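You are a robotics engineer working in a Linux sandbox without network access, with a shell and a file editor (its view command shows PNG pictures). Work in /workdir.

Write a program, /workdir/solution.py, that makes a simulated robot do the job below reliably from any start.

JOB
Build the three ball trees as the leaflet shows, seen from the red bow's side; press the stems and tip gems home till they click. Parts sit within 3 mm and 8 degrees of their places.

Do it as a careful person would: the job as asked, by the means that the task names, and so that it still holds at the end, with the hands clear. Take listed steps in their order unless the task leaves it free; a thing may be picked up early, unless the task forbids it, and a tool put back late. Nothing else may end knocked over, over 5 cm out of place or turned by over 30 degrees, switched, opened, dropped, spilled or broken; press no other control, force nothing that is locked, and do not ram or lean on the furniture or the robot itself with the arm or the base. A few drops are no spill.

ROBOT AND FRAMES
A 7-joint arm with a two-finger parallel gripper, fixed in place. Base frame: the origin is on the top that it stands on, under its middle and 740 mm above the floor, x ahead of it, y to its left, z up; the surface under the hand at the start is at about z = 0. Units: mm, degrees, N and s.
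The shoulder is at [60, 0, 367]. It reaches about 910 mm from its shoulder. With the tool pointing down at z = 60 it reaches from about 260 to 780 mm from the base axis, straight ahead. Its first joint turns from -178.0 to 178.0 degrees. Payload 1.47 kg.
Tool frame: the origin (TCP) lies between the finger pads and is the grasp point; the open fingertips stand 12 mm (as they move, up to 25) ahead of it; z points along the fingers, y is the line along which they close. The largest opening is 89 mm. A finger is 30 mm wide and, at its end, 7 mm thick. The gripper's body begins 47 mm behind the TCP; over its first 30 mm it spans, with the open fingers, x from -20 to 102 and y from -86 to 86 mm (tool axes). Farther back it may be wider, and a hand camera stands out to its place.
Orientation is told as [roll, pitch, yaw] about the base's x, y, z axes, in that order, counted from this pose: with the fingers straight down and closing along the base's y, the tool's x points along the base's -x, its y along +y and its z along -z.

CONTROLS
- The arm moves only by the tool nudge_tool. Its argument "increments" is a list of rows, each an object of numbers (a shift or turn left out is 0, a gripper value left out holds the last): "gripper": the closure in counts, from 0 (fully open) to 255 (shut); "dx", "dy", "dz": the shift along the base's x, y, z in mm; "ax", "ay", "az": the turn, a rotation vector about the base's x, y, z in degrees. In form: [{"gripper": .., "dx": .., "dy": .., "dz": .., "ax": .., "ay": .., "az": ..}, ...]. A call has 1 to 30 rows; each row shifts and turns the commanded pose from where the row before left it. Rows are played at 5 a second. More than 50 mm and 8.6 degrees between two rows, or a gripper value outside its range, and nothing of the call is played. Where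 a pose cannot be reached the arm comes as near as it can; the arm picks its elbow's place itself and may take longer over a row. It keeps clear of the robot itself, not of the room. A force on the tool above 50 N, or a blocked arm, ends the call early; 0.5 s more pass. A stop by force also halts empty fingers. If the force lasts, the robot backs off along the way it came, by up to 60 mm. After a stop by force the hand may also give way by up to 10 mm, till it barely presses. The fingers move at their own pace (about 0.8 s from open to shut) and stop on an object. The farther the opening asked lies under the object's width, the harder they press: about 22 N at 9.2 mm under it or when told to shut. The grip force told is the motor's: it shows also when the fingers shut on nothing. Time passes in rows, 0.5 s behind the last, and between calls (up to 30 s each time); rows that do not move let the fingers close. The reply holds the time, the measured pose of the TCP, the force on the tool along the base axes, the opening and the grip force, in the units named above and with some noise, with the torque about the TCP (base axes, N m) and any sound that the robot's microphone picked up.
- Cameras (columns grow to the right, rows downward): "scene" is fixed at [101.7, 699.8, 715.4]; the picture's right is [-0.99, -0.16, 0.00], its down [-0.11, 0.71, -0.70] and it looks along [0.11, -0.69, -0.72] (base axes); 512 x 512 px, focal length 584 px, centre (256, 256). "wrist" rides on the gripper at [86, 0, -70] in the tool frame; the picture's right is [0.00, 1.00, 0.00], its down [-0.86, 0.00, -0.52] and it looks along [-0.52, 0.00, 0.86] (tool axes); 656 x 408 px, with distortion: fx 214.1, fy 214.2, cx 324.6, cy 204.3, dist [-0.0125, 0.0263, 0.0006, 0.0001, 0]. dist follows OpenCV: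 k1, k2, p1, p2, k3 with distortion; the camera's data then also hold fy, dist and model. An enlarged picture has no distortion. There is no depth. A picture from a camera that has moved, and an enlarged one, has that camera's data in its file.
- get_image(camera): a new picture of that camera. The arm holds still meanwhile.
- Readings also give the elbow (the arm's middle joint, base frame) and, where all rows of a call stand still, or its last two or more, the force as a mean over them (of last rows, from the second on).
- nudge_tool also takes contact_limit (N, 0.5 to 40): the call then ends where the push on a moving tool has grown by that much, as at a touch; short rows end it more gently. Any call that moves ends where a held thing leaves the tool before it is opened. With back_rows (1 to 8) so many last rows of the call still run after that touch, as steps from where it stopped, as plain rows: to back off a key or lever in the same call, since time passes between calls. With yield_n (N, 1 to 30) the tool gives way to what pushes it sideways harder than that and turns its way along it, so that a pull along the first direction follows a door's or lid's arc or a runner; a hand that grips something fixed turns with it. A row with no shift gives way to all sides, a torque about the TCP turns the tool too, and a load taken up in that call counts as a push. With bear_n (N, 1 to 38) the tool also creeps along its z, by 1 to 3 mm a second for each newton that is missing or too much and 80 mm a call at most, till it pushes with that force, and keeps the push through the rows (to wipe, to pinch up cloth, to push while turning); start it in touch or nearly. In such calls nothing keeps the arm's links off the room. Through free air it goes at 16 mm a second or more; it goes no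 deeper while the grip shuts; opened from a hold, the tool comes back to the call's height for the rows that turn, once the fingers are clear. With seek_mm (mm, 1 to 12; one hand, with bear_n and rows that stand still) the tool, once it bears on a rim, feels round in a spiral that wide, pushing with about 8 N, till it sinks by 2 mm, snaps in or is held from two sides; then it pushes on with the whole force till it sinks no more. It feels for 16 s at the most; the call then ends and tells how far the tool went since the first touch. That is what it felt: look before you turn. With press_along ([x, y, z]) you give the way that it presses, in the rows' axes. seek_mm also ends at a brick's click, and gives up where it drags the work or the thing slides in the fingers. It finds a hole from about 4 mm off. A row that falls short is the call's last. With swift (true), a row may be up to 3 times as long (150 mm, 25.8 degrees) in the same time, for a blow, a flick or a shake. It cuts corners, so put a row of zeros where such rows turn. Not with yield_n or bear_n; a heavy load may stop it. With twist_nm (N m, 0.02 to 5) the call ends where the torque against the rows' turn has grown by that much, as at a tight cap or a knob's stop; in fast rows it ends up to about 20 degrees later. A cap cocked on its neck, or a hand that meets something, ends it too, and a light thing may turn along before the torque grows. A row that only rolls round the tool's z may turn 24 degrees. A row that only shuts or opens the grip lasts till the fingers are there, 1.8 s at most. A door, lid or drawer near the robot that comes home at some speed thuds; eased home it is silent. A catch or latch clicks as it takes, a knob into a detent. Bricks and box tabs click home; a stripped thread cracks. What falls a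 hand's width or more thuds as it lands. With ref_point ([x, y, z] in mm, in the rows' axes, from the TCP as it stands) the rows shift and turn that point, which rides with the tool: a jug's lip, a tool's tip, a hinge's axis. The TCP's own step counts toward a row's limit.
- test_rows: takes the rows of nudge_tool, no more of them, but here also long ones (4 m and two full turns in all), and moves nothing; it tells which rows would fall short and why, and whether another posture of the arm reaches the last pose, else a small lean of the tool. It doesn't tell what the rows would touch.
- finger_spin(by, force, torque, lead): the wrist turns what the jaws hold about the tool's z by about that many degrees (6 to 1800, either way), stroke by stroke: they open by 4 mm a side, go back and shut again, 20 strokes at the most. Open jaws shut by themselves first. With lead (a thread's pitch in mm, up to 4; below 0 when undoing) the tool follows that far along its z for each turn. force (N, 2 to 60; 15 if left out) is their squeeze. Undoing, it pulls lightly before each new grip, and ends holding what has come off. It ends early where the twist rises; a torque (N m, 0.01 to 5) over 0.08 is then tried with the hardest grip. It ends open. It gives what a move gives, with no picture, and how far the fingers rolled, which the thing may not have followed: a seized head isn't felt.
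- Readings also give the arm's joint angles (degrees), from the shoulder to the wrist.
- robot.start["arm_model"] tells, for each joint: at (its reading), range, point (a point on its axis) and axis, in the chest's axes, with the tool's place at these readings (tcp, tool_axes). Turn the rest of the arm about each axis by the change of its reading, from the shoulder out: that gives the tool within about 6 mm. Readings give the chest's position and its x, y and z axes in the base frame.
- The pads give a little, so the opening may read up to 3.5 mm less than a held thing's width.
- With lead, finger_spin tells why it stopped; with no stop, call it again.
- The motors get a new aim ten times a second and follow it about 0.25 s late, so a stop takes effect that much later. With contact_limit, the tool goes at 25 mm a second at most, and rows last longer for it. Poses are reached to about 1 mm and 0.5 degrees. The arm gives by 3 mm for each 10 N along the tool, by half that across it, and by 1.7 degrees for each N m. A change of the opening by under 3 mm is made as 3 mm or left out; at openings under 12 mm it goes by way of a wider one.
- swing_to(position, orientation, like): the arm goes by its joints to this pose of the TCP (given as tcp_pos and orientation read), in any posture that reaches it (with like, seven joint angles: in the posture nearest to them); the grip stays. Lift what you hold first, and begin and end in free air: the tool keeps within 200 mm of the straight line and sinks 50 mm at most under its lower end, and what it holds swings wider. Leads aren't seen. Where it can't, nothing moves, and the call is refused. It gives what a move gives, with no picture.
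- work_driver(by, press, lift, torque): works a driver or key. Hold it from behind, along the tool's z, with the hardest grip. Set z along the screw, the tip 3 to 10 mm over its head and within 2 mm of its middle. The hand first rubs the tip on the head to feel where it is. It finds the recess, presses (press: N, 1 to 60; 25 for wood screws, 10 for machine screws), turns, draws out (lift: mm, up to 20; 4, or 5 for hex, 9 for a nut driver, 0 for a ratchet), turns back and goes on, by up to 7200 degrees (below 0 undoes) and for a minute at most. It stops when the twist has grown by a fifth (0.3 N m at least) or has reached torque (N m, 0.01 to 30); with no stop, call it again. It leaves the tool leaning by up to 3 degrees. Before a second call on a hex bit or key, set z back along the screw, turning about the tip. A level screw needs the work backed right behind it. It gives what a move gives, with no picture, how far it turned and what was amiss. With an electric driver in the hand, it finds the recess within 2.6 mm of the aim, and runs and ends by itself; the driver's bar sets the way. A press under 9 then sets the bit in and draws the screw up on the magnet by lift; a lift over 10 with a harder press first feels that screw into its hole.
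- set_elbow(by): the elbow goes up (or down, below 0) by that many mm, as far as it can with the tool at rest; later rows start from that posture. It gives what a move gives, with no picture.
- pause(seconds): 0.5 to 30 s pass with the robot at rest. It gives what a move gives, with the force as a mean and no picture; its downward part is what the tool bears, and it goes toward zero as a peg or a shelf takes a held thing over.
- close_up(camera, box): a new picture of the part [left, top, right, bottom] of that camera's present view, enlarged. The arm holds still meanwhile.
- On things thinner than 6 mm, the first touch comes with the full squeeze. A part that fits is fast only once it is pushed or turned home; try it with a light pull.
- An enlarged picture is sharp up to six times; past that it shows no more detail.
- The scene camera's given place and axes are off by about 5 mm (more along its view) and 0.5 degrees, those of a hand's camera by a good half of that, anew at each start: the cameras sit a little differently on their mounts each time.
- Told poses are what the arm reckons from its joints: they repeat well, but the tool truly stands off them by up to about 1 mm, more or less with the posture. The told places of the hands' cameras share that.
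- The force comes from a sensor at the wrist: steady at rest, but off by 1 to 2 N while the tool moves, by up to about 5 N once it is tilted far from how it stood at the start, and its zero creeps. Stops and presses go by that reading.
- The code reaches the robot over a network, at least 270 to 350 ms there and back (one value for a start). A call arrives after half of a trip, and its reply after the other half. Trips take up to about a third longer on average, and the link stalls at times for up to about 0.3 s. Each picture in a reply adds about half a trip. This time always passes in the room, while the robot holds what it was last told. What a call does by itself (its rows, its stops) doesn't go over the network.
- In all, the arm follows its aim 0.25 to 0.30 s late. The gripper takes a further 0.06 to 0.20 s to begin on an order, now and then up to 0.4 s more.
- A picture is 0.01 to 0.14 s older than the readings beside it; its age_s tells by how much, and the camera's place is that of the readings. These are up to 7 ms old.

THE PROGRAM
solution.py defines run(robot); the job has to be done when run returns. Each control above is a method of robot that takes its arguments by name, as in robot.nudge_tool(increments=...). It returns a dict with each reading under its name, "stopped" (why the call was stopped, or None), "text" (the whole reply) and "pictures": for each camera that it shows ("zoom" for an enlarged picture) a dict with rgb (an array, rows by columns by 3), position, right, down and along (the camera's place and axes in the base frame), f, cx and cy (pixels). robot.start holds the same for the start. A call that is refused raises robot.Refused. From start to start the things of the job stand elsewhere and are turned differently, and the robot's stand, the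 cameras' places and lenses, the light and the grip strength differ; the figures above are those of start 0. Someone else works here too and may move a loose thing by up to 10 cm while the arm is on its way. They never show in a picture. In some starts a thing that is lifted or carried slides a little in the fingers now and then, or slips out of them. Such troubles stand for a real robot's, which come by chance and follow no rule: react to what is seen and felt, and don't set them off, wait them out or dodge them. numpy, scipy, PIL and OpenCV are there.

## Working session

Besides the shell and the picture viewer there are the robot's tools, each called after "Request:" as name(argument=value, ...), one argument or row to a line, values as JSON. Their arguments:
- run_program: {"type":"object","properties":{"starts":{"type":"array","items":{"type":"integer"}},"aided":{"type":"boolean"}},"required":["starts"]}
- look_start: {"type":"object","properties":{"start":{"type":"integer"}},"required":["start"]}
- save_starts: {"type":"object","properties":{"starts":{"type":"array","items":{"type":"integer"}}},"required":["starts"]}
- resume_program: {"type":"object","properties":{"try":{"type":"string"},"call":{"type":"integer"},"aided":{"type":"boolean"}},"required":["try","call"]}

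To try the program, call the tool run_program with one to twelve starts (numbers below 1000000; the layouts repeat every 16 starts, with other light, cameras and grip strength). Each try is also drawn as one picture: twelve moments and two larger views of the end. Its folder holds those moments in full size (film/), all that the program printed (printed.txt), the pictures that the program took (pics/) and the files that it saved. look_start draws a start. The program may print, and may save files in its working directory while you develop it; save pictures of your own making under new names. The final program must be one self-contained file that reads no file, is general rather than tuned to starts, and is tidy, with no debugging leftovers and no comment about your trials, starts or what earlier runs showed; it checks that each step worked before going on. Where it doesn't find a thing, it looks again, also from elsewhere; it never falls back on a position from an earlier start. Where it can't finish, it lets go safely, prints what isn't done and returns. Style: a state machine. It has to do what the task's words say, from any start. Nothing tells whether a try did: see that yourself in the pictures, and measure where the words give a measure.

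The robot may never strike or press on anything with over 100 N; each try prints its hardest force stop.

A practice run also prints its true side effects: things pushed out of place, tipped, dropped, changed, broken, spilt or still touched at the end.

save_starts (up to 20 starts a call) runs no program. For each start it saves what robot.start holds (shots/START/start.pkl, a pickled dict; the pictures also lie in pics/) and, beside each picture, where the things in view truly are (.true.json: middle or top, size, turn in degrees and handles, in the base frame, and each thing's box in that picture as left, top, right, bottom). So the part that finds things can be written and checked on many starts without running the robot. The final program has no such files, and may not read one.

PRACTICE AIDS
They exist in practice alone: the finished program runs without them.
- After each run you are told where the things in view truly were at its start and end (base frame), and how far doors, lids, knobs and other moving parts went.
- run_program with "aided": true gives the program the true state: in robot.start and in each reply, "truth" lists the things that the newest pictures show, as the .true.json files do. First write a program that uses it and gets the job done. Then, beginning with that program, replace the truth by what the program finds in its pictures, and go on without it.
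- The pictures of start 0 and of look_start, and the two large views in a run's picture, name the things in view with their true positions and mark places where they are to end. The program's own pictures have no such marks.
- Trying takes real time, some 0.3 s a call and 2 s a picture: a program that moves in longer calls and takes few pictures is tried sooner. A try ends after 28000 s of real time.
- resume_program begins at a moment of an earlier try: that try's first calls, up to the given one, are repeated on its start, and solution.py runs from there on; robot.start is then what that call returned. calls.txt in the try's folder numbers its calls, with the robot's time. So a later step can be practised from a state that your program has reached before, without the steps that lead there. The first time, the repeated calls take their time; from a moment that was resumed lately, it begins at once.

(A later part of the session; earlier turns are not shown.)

View /workdir/dev/a.png

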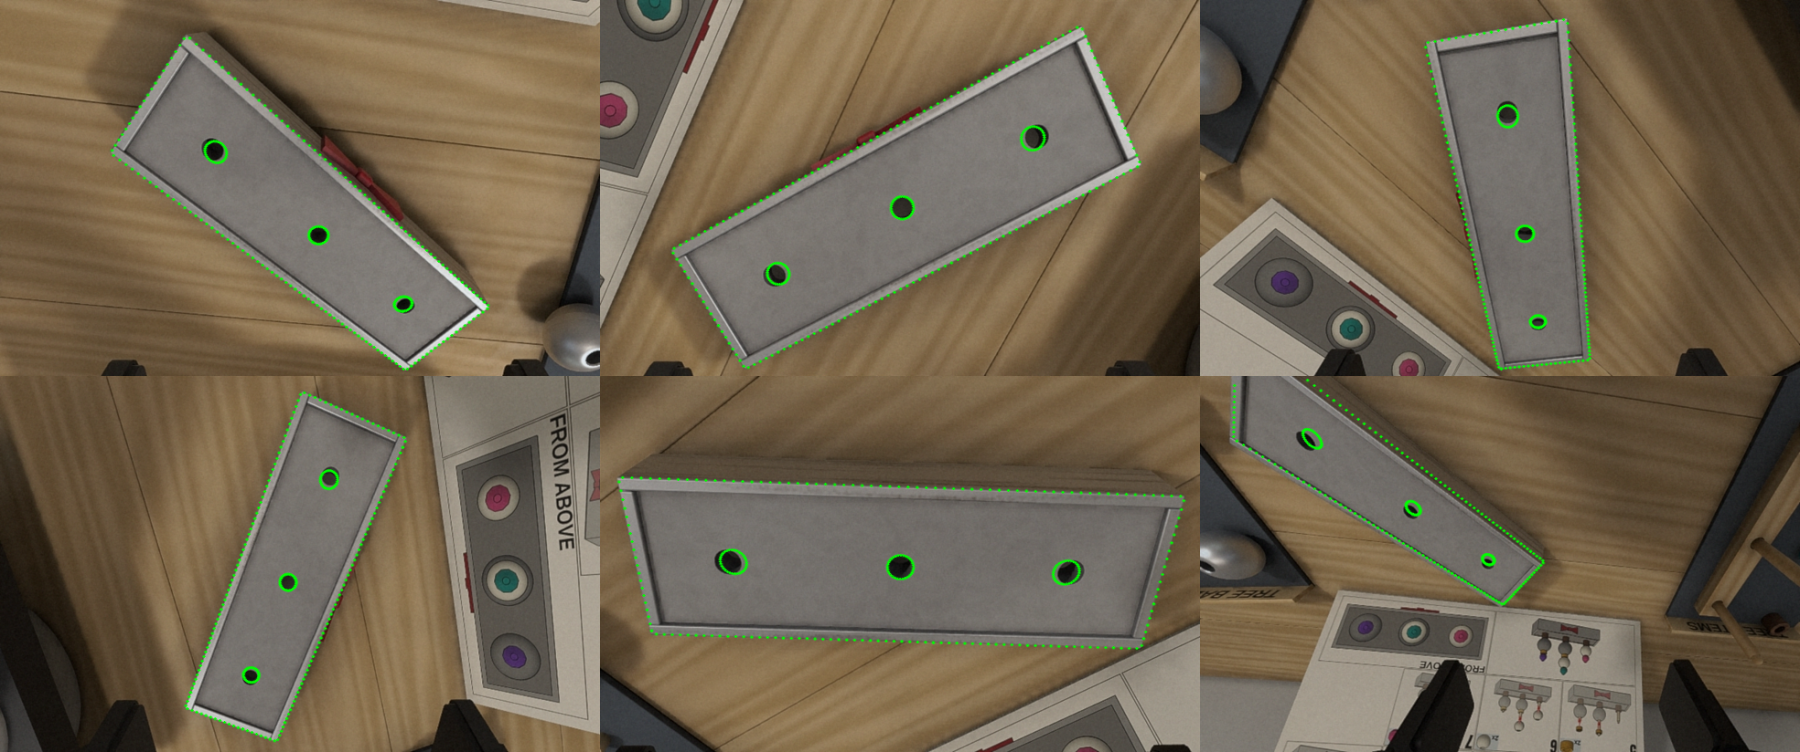

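```bash
cd /workdir; ls; wc -l src/* dev/*.py; nproc; free -g
```

```text
dev
pics
runs
shots
solution.py
src
start0
   11 src/00_head.py
  116 src/10_geom.py
  134 src/20_robot.py
  162 src/30_arm.py
   98 src/40_view.py
  246 src/50_shapes.py
   35 dev/base0.py
   57 dev/collect.py
   34 dev/exp_base.py
   26 dev/lib.py
   10 dev/mont.py
    8 dev/t.py
   10 dev/tab.py
  947 total
2
               total        used        free      shared  buff/cache   available
Mem:               3           0           3           0           0           3
Swap:              0           0           0
```

```bash
cd /workdir; cat src/00_head.py src/10_geom.py src/20_robot.py
```

```text
"""Builds the three ball trees of the leaflet on their plinth."""

import itertools
import math

import cv2
import numpy as np
from scipy import ndimage
from scipy.optimize import least_squares
from scipy.spatial.transform import Rotation

# --------------------------------------------------------------------------
# Geometry
# --------------------------------------------------------------------------

UP = np.array([0.0, 0.0, 1.0])
TOOL_DOWN = np.diag([-1.0, 1.0, -1.0])


def vec(*values):
    return np.array(values, float)


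def unit(v):
    return v / np.maximum(np.linalg.norm(v, axis=-1, keepdims=True), 1e-9)


def turn(rotation_vector):
    """The rotation matrix of a rotation vector in degrees."""
    return Rotation.from_rotvec(rotation_vector, degrees=True).as_matrix()


def turn_vector(matrix):
    return Rotation.from_matrix(matrix).as_rotvec(degrees=True)


def about_z(angle):
    return turn([0, 0, angle])


def heading(v):
    return math.degrees(math.atan2(v[1], v[0]))


def angle_between(a, b):
    return math.degrees(math.acos(np.clip(unit(a) @ unit(b), -1, 1)))


def turn_onto(a, b):
    """The shortest rotation that takes direction a to direction b."""
    axis = np.cross(a, b)
    if np.linalg.norm(axis) < 1e-6:
        axis = np.cross(a, vec(0.6, 0.48, 0.64))
    return turn(unit(axis) * angle_between(a, b))


def tool_axes(bearing, lean=0.0):
    """Fingers down, the camera's side toward `bearing`; `lean` raises that side."""
    return about_z(bearing + 180) @ TOOL_DOWN @ turn([0, lean, 0])


class Pose:
    """A place p with axes R (as columns)."""

    def __init__(self, p, R=None):
        self.p = np.array(p, float)
        self.R = np.eye(3) if R is None else np.array(R, float)

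    def __matmul__(self, other):
        return Pose(self.at(other.p), self.R @ other.R)

    @property
    def axis(self):
        return self.R[:, 2]

    def at(self, points):
        return np.asarray(points, float) @ self.R.T + self.p

    def local(self, points):
        return (np.asarray(points, float) - self.p) @ self.R

    def inverse(self):
        return Pose(-self.p @ self.R, self.R.T)

    def shifted(self, by):
        return Pose(self.p + by, self.R)

    def raised(self, by):
        return self.shifted(UP * by)

    def toward(self, other, share):
        swing = turn(turn_vector(other.R @ self.R.T) * share)
        return Pose(self.p + (other.p - self.p) * share, swing @ self.R)

    def gap(self, other):
        """Distance and angle to another pose."""
        return (np.linalg.norm(other.p - self.p),
                np.linalg.norm(turn_vector(other.R @ self.R.T)))


class Block:
    """An obstacle: a box with half sizes `half`, grown all round by `radius`."""

    def __init__(self, pose, half=(0, 0, 0), radius=0.0):
        self.pose, self.half, self.radius = pose, np.array(half, float), radius

    def distance(self, points):
        over = np.abs(self.pose.local(points)) - self.half
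        outside = np.linalg.norm(np.maximum(over, 0), axis=-1)
        return outside + np.minimum(over.max(axis=-1), 0) - self.radius


def box_in(pose, low, high, radius=0.0):
    low, high = np.array(low, float), np.array(high, float)
    return Block(pose @ Pose((low + high) / 2), (high - low) / 2, radius)


def clearance(spheres, blocks):
    """The least gap between spheres (..., n, 4) and any of the blocks."""
    gaps = [(b.distance(spheres[..., :3]) - spheres[..., 3]).min(axis=-1) for b in blocks]
    return np.min(gaps, axis=0)


def placed(spheres, pose):
    return np.c_[pose.at(spheres[:, :3]), spheres[:, 3]]


# --------------------------------------------------------------------------
# The robot's body
# --------------------------------------------------------------------------

WIDEST = 88.8
PALM = 47.0
TABLE = box_in(Pose([0, 0, 0]), (-3000, -3000, -100), (3000, 3000, 0))
STAND = [box_in(Pose([0, 0, 0]), (-135, -140, 62), (143, 220, 101)),
         box_in(Pose([0, 0, 0]), (-40, -10, 0), (40, 90, 62), 70),
         box_in(Pose([-93, 172, 0]), (0, 0, 100), (0, 0, 1200), 40)]
COLUMN = box_in(Pose([60, 0, 0]), (0, 0, 100), (0, 0, 367), 65)


def finger_reach(opening):
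    """How far the fingertips stand ahead of the TCP at this opening."""
    return 25 - 0.88 * (55 - math.sqrt(55 ** 2 - (opening / 2 - 7) ** 2))


def finger_spheres(opening):
    tip, inner = finger_reach(opening), opening / 2
    one = [(x, inner + 3.5, tip - back, 3.5)
           for x in (-12, -4, 4, 12) for back in (3, 11, 19, 28, 37)]
    one += [(x, inner + 8, tip - back, 5.5) for x in (-4, 4) for back in (15, 25, 35)]
    one += [(0, inner + 13, tip - 46, 12), (0, 42 + 0.36 * opening, -42 - 0.25 * opening, 12),
            (0, 27 + 0.45 * opening, -32 - 0.15 * opening, 11)]
    one = np.array(one)
    return np.vstack([one, one * (1, -1, 1, 1)])


def hand_spheres(opening):
    """The gripper and its camera, as spheres in the tool frame."""
    body = [(x, y, -58, 12) for x in (-13, 13) for y in (-41, -20, 0, 20, 41)]
    body += [(0, y, z, 34) for y in (-20, 20) for z in (-85, -120)]
    body += [(97, 0, -81, 22), (75, 0, -100, 10), (55, 0, -115, 10)]
    body += [(-48, y, z, 17) for y in (-12, 12) for z in (-92, -115, -138)]
    return np.vstack([finger_spheres(opening), body])


class Chain:
    """The arm's kinematics, for many postures at a time."""

    LIMB_RADII = np.array([62, 62, 58, 52, 52, 55, 50, 50, 45.0])

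    def __init__(self, start):
        model = start['arm_model']
        self.at = np.array(model['at'])
        self.low, self.high = np.array(model['range']).T
        self.points = np.array(model['point'] + [model['tcp']]) + start['chest position']
        self.axes = unit(np.array(model['axis']))
        self.tool = Rotation.from_matrix(np.array(model['tool_axes']).T).as_matrix()
        self.shoulder = self.points[0]

    def forward(self, q):
        """Joint points with the TCP last (n, 8, 3), joint axes, and the tool's axes."""
        R = np.broadcast_to(np.eye(3), (len(q), 3, 3))
        points, axes = [np.broadcast_to(self.points[0], (len(q), 3))], []
        for i, axis in enumerate(self.axes):
            axes.append(R @ axis)
            R = R @ turn(np.outer(q[:, i] - self.at[i], axis))
            points.append(points[-1] + R @ (self.points[i + 1] - self.points[i]))
        return np.stack(points, 1), np.stack(axes, 1), R @ self.tool

    def spheres(self, q, hand):
        """The arm's limbs and the given hand spheres in these postures."""
        points, axes, R = self.forward(q)
        shoulder, elbow, wrist, flange, tcp = (points[:, i] for i in (0, 3, 5, 6, 7))
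        forearm, along = axes[:, 4], R[:, :, 2]
        limbs = np.stack([(shoulder + elbow) / 2, elbow, wrist - 260 * forearm,
                          wrist - 170 * forearm, wrist - 80 * forearm, wrist,
                          flange - 100 * along, flange - 50 * along, flange], 1)
        centres = np.concatenate([limbs, hand[:, :3] @ R.transpose(0, 2, 1) + tcp[:, None]], 1)
        radii = np.broadcast_to(np.r_[self.LIMB_RADII, hand[:, 3]], centres.shape[:2])
        return np.concatenate([centres, radii[..., None]], 2)

    def room(self, q):
        """Degrees left to the nearest end of a joint."""
        return np.minimum(q - self.low, self.high - q).min(axis=-1)

    def awkwardness(self, q):
        """Small for an elbow-up posture far from the joints' ends."""
        room = np.minimum(q - self.low, self.high - q)
        tight = (np.maximum(0, 1 - room / 30) ** 2).sum(axis=-1)
        return (3 * tight + (q[..., 2] / 70) ** 2 + (q[..., 4] / 130) ** 2
                + (q[..., 6] / 300) ** 2)

    def solve(self, poses, q, rounds=8, relax=False):
        """Postures near q that reach the poses, and which of them got there."""
        p, R = np.array([x.p for x in poses]), np.array([x.R for x in poses])
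        q = np.array(q, float)
        for k in range(rounds + 1):
            points, axes, tool = self.forward(q)
            spin = Rotation.from_matrix(R @ tool.transpose(0, 2, 1)).as_rotvec()
            miss = np.c_[(p - points[:, 7]) / 300, spin]
            if k == rounds:
                return q, np.abs(miss).max(axis=1) < 0.003
            J = np.concatenate([np.cross(axes, points[:, 7:] - points[:, :7]) / 300, axes], 2)
            Jt = J.transpose(0, 2, 1)
            inverse = J @ np.linalg.inv(Jt @ J + 0.002 * np.eye(6))
            step = np.degrees(inverse @ miss[..., None])[..., 0]
            if relax and k < rounds - 5:
                nudged = q[:, None] + 0.1 * np.eye(7)
                slope = (self.awkwardness(nudged) - self.awkwardness(q)[:, None]) / 0.1
                wish = np.clip(-500 * slope, -10, 10)[..., None]
                step += (wish - inverse @ (Jt @ wish))[..., 0]
            step /= np.maximum(1, np.abs(step).max(axis=1, keepdims=True) / 25)
            q = np.clip(q + step, self.low + 1, self.high - 1)

    def postures(self, poses):
        """Postures from several first guesses: (index of the pose, posture) pairs."""
        wrists = [(0, 60), (70, 60), (-70, 60), (150, 10), (-150, 10)]
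        goals = [x for x in poses for _ in wrists]
        q = np.array([[heading(x.p - self.shoulder), 10, 0, 120, *wrist, 0]
                      for x in poses for wrist in wrists], float)
        left = self.forward(q)[2].transpose(0, 2, 1) @ np.array([x.R for x in goals])
        q[:, 6] = np.degrees(np.arctan2(left[:, 1, 0] - left[:, 0, 1],
                                        left[:, 0, 0] + left[:, 1, 1]))
        q, reached = self.solve(goals, q, 28, relax=True)
        reached &= (self.room(q) > 4) & (q[:, 3] > 32)
        return np.repeat(np.arange(len(poses)), len(wrists))[reached], q[reached]

    def follow(self, q, start, end):
        """The postures along a straight move, or None where it leaves the reach."""
        distance, angle = start.gap(end)
        steps = 1 + int(max(distance / 25, angle / 8))
        path = [q]
        for k in range(1, steps + 1):
            moved, reached = self.solve([start.toward(end, k / steps)], [path[-1]], 4)
            if not reached[0] or self.room(moved[0]) < 3 or moved[0, 3] < 30 \
                    or np.abs(moved[0] - path[-1]).max() > 20:
                return None
            path.append(moved[0])
```

```bash
cd /workdir; cat src/30_arm.py src/40_view.py
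```

```text
# --------------------------------------------------------------------------
# Moving
# --------------------------------------------------------------------------

CRUISE = 200.0


class Setback(Exception):
    """A step did not go as planned; the state machine decides what follows."""


class Arm:
    """Moves the arm and keeps its latest readings."""

    def __init__(self, robot):
        self.robot = robot
        self.chain = Chain(robot.start)
        self.load = np.zeros((0, 4))
        self.clicks = 0
        self.read(robot.start)
        self.aim = self.pose

    def read(self, reply):
        axes = Rotation.from_euler('xyz', reply['orientation'], degrees=True).as_matrix()
        self.pose = Pose(reply['tcp_pos'], axes @ TOOL_DOWN)
        self.q = np.array(reply['joint angles'])
        self.opening = reply['opening']
        self.force = np.array(reply.get('mean force', reply['force']))
        self.stopped = reply['stopped']
        self.clicks += any('click' in line for line in reply['text'].splitlines()
                           if not line.startswith('stopped'))

    def hand(self):
        return np.vstack([hand_spheres(self.opening), self.load])

    def grip(self, opening):
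        counts = round(255 * (1 - min(opening, WIDEST) / WIDEST))
        self.read(self.robot.nudge_tool(increments=[{'gripper': counts}]))

    def rest(self):
        """Stands still for a moment, for a steady force reading."""
        self.read(self.robot.nudge_tool(increments=[{}, {}]))

    def glide(self, goal, step=40.0, **options):
        """Moves straight; False if the move was stopped or fell short."""
        distance, angle = self.aim.gap(goal)
        count = 1 + int(max(distance / step, angle / 7))
        if count > 30:
            return (self.glide(self.aim.toward(goal, 0.5), step, **options)
                    and self.glide(goal, step, **options))
        start = self.aim
        change = np.r_[goal.p - start.p, turn_vector(goal.R @ start.R.T)] / count
        row = dict(zip(('dx', 'dy', 'dz', 'ax', 'ay', 'az'), change.tolist()))
        self.read(self.robot.nudge_tool(increments=[row] * count, **options))
        self.aim = goal
        if self.stopped and distance > 0.1:
            self.aim = start.toward(goal, (self.pose.p - start.p) @ (goal.p - start.p)
                                    / distance ** 2)
        off, askew = self.aim.gap(self.pose)
        if off > 3 or askew > 2:
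            self.aim = self.pose
            return False
        return not self.stopped

    def feel(self, goal, limit, step=5.0):
        """Moves slowly and stops at a touch of `limit` newtons; True at a touch."""
        return not self.glide(goal, step, contact_limit=limit)

    def cruise_pose(self, pose, hand):
        """The pose, raised until the hand is above everything on the table."""
        spheres = placed(hand, pose)
        return pose.raised(max(0, CRUISE + 8 - (spheres[:, 2] - spheres[:, 3]).min()))

    def pose_of(self, q):
        points, _, R = self.chain.forward(q[None])
        return Pose(points[0, 7], R[0])

    def free(self, path, hand, blocks, margin):
        """Whether postures keep clear of the blocks and of the robot's own column."""
        spheres = self.chain.spheres(path, hand)
        return (clearance(spheres, blocks + STAND).min() > margin
                and clearance(spheres[:, 5:], [COLUMN]).min() > 5)

    def can_swing(self, q_from, q_to, blocks):
        count = 2 + int(np.abs(q_to - q_from).max() / 5)
        path = np.linspace(q_from, q_to, count)
        hand = self.hand()
        spheres = self.chain.spheres(path, hand)
        if (spheres[:, 9:, 2] - spheres[:, 9:, 3]).min() < CRUISE - 12 \
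                or (spheres[:, :9, 2] - spheres[:, :9, 3]).min() < CRUISE - 40:
            return False
        tcp = self.chain.forward(path)[0][:, 7]
        straight = np.linspace(tcp[0], tcp[-1], count)
        if np.linalg.norm(tcp - straight, axis=1).max() > 170 \
                or tcp[:, 2].min() < min(tcp[0, 2], tcp[-1, 2]) - 40:
            return False
        ends = clearance(spheres[[0, -1]], blocks + STAND).min()
        return self.free(path, hand, blocks, min(20, ends - 3))

    def route(self, goal, blocks):
        """The postures to swing through to a goal posture, or None."""
        if self.can_swing(self.q, goal, blocks):
            return [goal]
        nodes = [self.q, goal]
        for q in (self.q, goal):
            pose = self.pose_of(q)
            for height in (70, 150):
                above = self.chain.follow(q, pose, pose.raised(height))
                nodes += [] if above is None else [above[-1]]
        ends = [heading(self.pose_of(q).p - self.chain.shoulder) for q in (self.q, goal)]
        for share in (0, 0.33, 0.67, 1):
            between = self.q + (goal - self.q) * share
            facing = ends[0] + (ends[1] - ends[0]) * share
            nodes += [vec(facing, -20, 0, 122, 0, 78, between[6]),
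                      vec(facing, -20, 0, 112, between[4], between[5], between[6])]
        open_ways, done = [(0.0, [0])], set()
        while open_ways:
            open_ways.sort()
            cost, way = open_ways.pop(0)
            if way[-1] in done or (len(way) > 1 and not self.can_swing(
                    nodes[way[-2]], nodes[way[-1]], blocks)):
                continue
            if way[-1] == 1:
                return [nodes[k] for k in way[1:]]
            done.add(way[-1])
            open_ways += [(cost + 40 + np.abs(q - nodes[way[-1]]).max(), way + [k])
                          for k, q in enumerate(nodes) if k not in done]
        return None

    def swing(self, q, splits=2):
        pose = self.pose_of(q)
        angles = Rotation.from_matrix(pose.R @ TOOL_DOWN).as_euler('xyz', degrees=True)
        try:
            self.read(self.robot.swing_to(position=pose.p.tolist(),
                                          orientation=angles.tolist(), like=q.tolist()))
        except self.robot.Refused:
            return splits > 0 and self.swing((self.q + q) / 2, splits - 1) \
                and self.swing(q, splits - 1)
        arrived = not self.stopped and pose.gap(self.pose)[0] < 3
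        self.aim = pose if arrived else self.pose
        if self.stopped:
            raise Setback('a swing was stopped: ' + self.stopped)
        return arrived

    def rise(self):
        """Goes straight up to the cruising height."""
        goal = self.cruise_pose(self.aim, self.hand())
        if goal.p[2] > self.aim.p[2] + 5 and not self.glide(goal):
            raise Setback(f'the way up was cut short: {self.stopped}')

    def travel(self, q, blocks):
        """Swings to a posture at cruising height; False if there is no way."""
        self.rise()
        way = self.route(q, blocks)
        return way is not None and all(self.swing(posture) for posture in way)

    def effort(self, q):
        """A cost for going to postures."""
        far = np.abs(q - self.q) * vec(1, 1, 1, 1, 0.7, 0.7, 0.4)
        return self.chain.awkwardness(q) + far.max(axis=-1) / 100


# --------------------------------------------------------------------------
# Pictures
# --------------------------------------------------------------------------

def camera_pose(picture):
    axes = np.array([picture['right'], picture['down'], picture['along']]).T
    return Pose(picture['position'], Rotation.from_matrix(axes).as_matrix())


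def sample(image, uv):
    """Bilinear samples of an image at pixels of shape (rows, columns, 2)."""
    return cv2.remap(image, np.ascontiguousarray(uv, np.float32), None, cv2.INTER_LINEAR,
                     borderMode=cv2.BORDER_REPLICATE)


class Camera:
    """The hand camera, with the correction of its told place on the gripper."""

    FINGER_ROW = 232

    def __init__(self, arm):
        self.arm = arm
        first = arm.robot.start['pictures']['wrist']
        self.told_mount = arm.pose.inverse() @ camera_pose(first)
        self.correction = Pose([0, 0, 0])
        self.f, self.centre = first['f'], vec(first['cx'], first['cy'])
        self.k1, self.k2 = first['dist'][:2]
        self.size = np.array(first['rgb'].shape[1::-1], float)

    @property
    def mount(self):
        return self.told_mount @ self.correction

    def pixels(self, tool, points):
        """Where points fall in the unenlarged picture."""
        local = (tool @ self.mount).local(points)
        flat = np.clip(local[..., :2] / np.maximum(local[..., 2:], 1), -2, 2)
        r2 = (flat ** 2).sum(axis=-1, keepdims=True)
        return self.centre + self.f * flat * (1 + self.k1 * r2 + self.k2 * r2 ** 2)

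    def take(self, low, high):
        """An enlarged picture of the box between two pixels."""
        half = np.maximum((high - low) / 2, self.size / 12)
        half = np.minimum(self.size * (half / self.size).max(), self.size / 2)
        middle = np.clip((low + high) / 2, half, self.size - half)
        box = np.r_[middle - half, middle + half].round().astype(int).tolist()
        picture = self.arm.robot.close_up(camera='wrist', box=box)['pictures']['zoom']
        return View(picture, self, placed(self.arm.hand(), self.arm.pose))

    def frame(self, points, margin):
        """An enlarged picture of the points and of `margin` mm around them."""
        around = np.vstack([np.eye(3), -np.eye(3)]) * margin
        uv = self.pixels(self.arm.pose, np.reshape(points, (-1, 1, 3)) + around).reshape(-1, 2)
        return self.take(uv.min(axis=0), uv.max(axis=0))


class View:
    """One picture, with the spheres that stand in its way."""

    def __init__(self, picture, camera, blockers):
        self.camera, self.blockers = camera, blockers
        self.told = camera_pose(picture)
        self.f, self.centre = picture['f'], vec(picture['cx'], picture['cy'])
        self.rgb = np.asarray(picture['rgb'], np.float32)
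        self.size = np.array(self.rgb.shape[1::-1])
        self.log = np.log(self.rgb + 14)
        self.blurs = {}

    @property
    def eye(self):
        return self.told @ self.camera.correction

    def project(self, points):
        local = self.eye.local(points)
        return self.centre + self.f * local[..., :2] / np.maximum(local[..., 2:], 1)

    def inside(self, uv, margin=0):
        return ((uv >= margin) & (uv <= self.size - 1 - margin)).all(axis=-1)

    def scale(self, point):
        """Pixels to a millimetre at a point."""
        return self.f / max(self.eye.local(point)[2], 1)

    def hidden(self, points):
        """Which points lie behind one of the blockers."""
        rays, centres = points - self.eye.p, self.blockers[:, :3] - self.eye.p
        along = unit(rays) @ centres.T
        across = (centres ** 2).sum(axis=1) - along ** 2
        before = (along > 0) & (along < np.linalg.norm(rays, axis=1, keepdims=True))
        return (before & (across < self.blockers[:, 3] ** 2)).any(axis=1)

    def blurred(self, sigma):
        sigma = round(sigma * 2) / 2
        if sigma not in self.blurs:
            self.blurs[sigma] = cv2.GaussianBlur(self.log, (0, 0), sigma)
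        return self.blurs[sigma]
```

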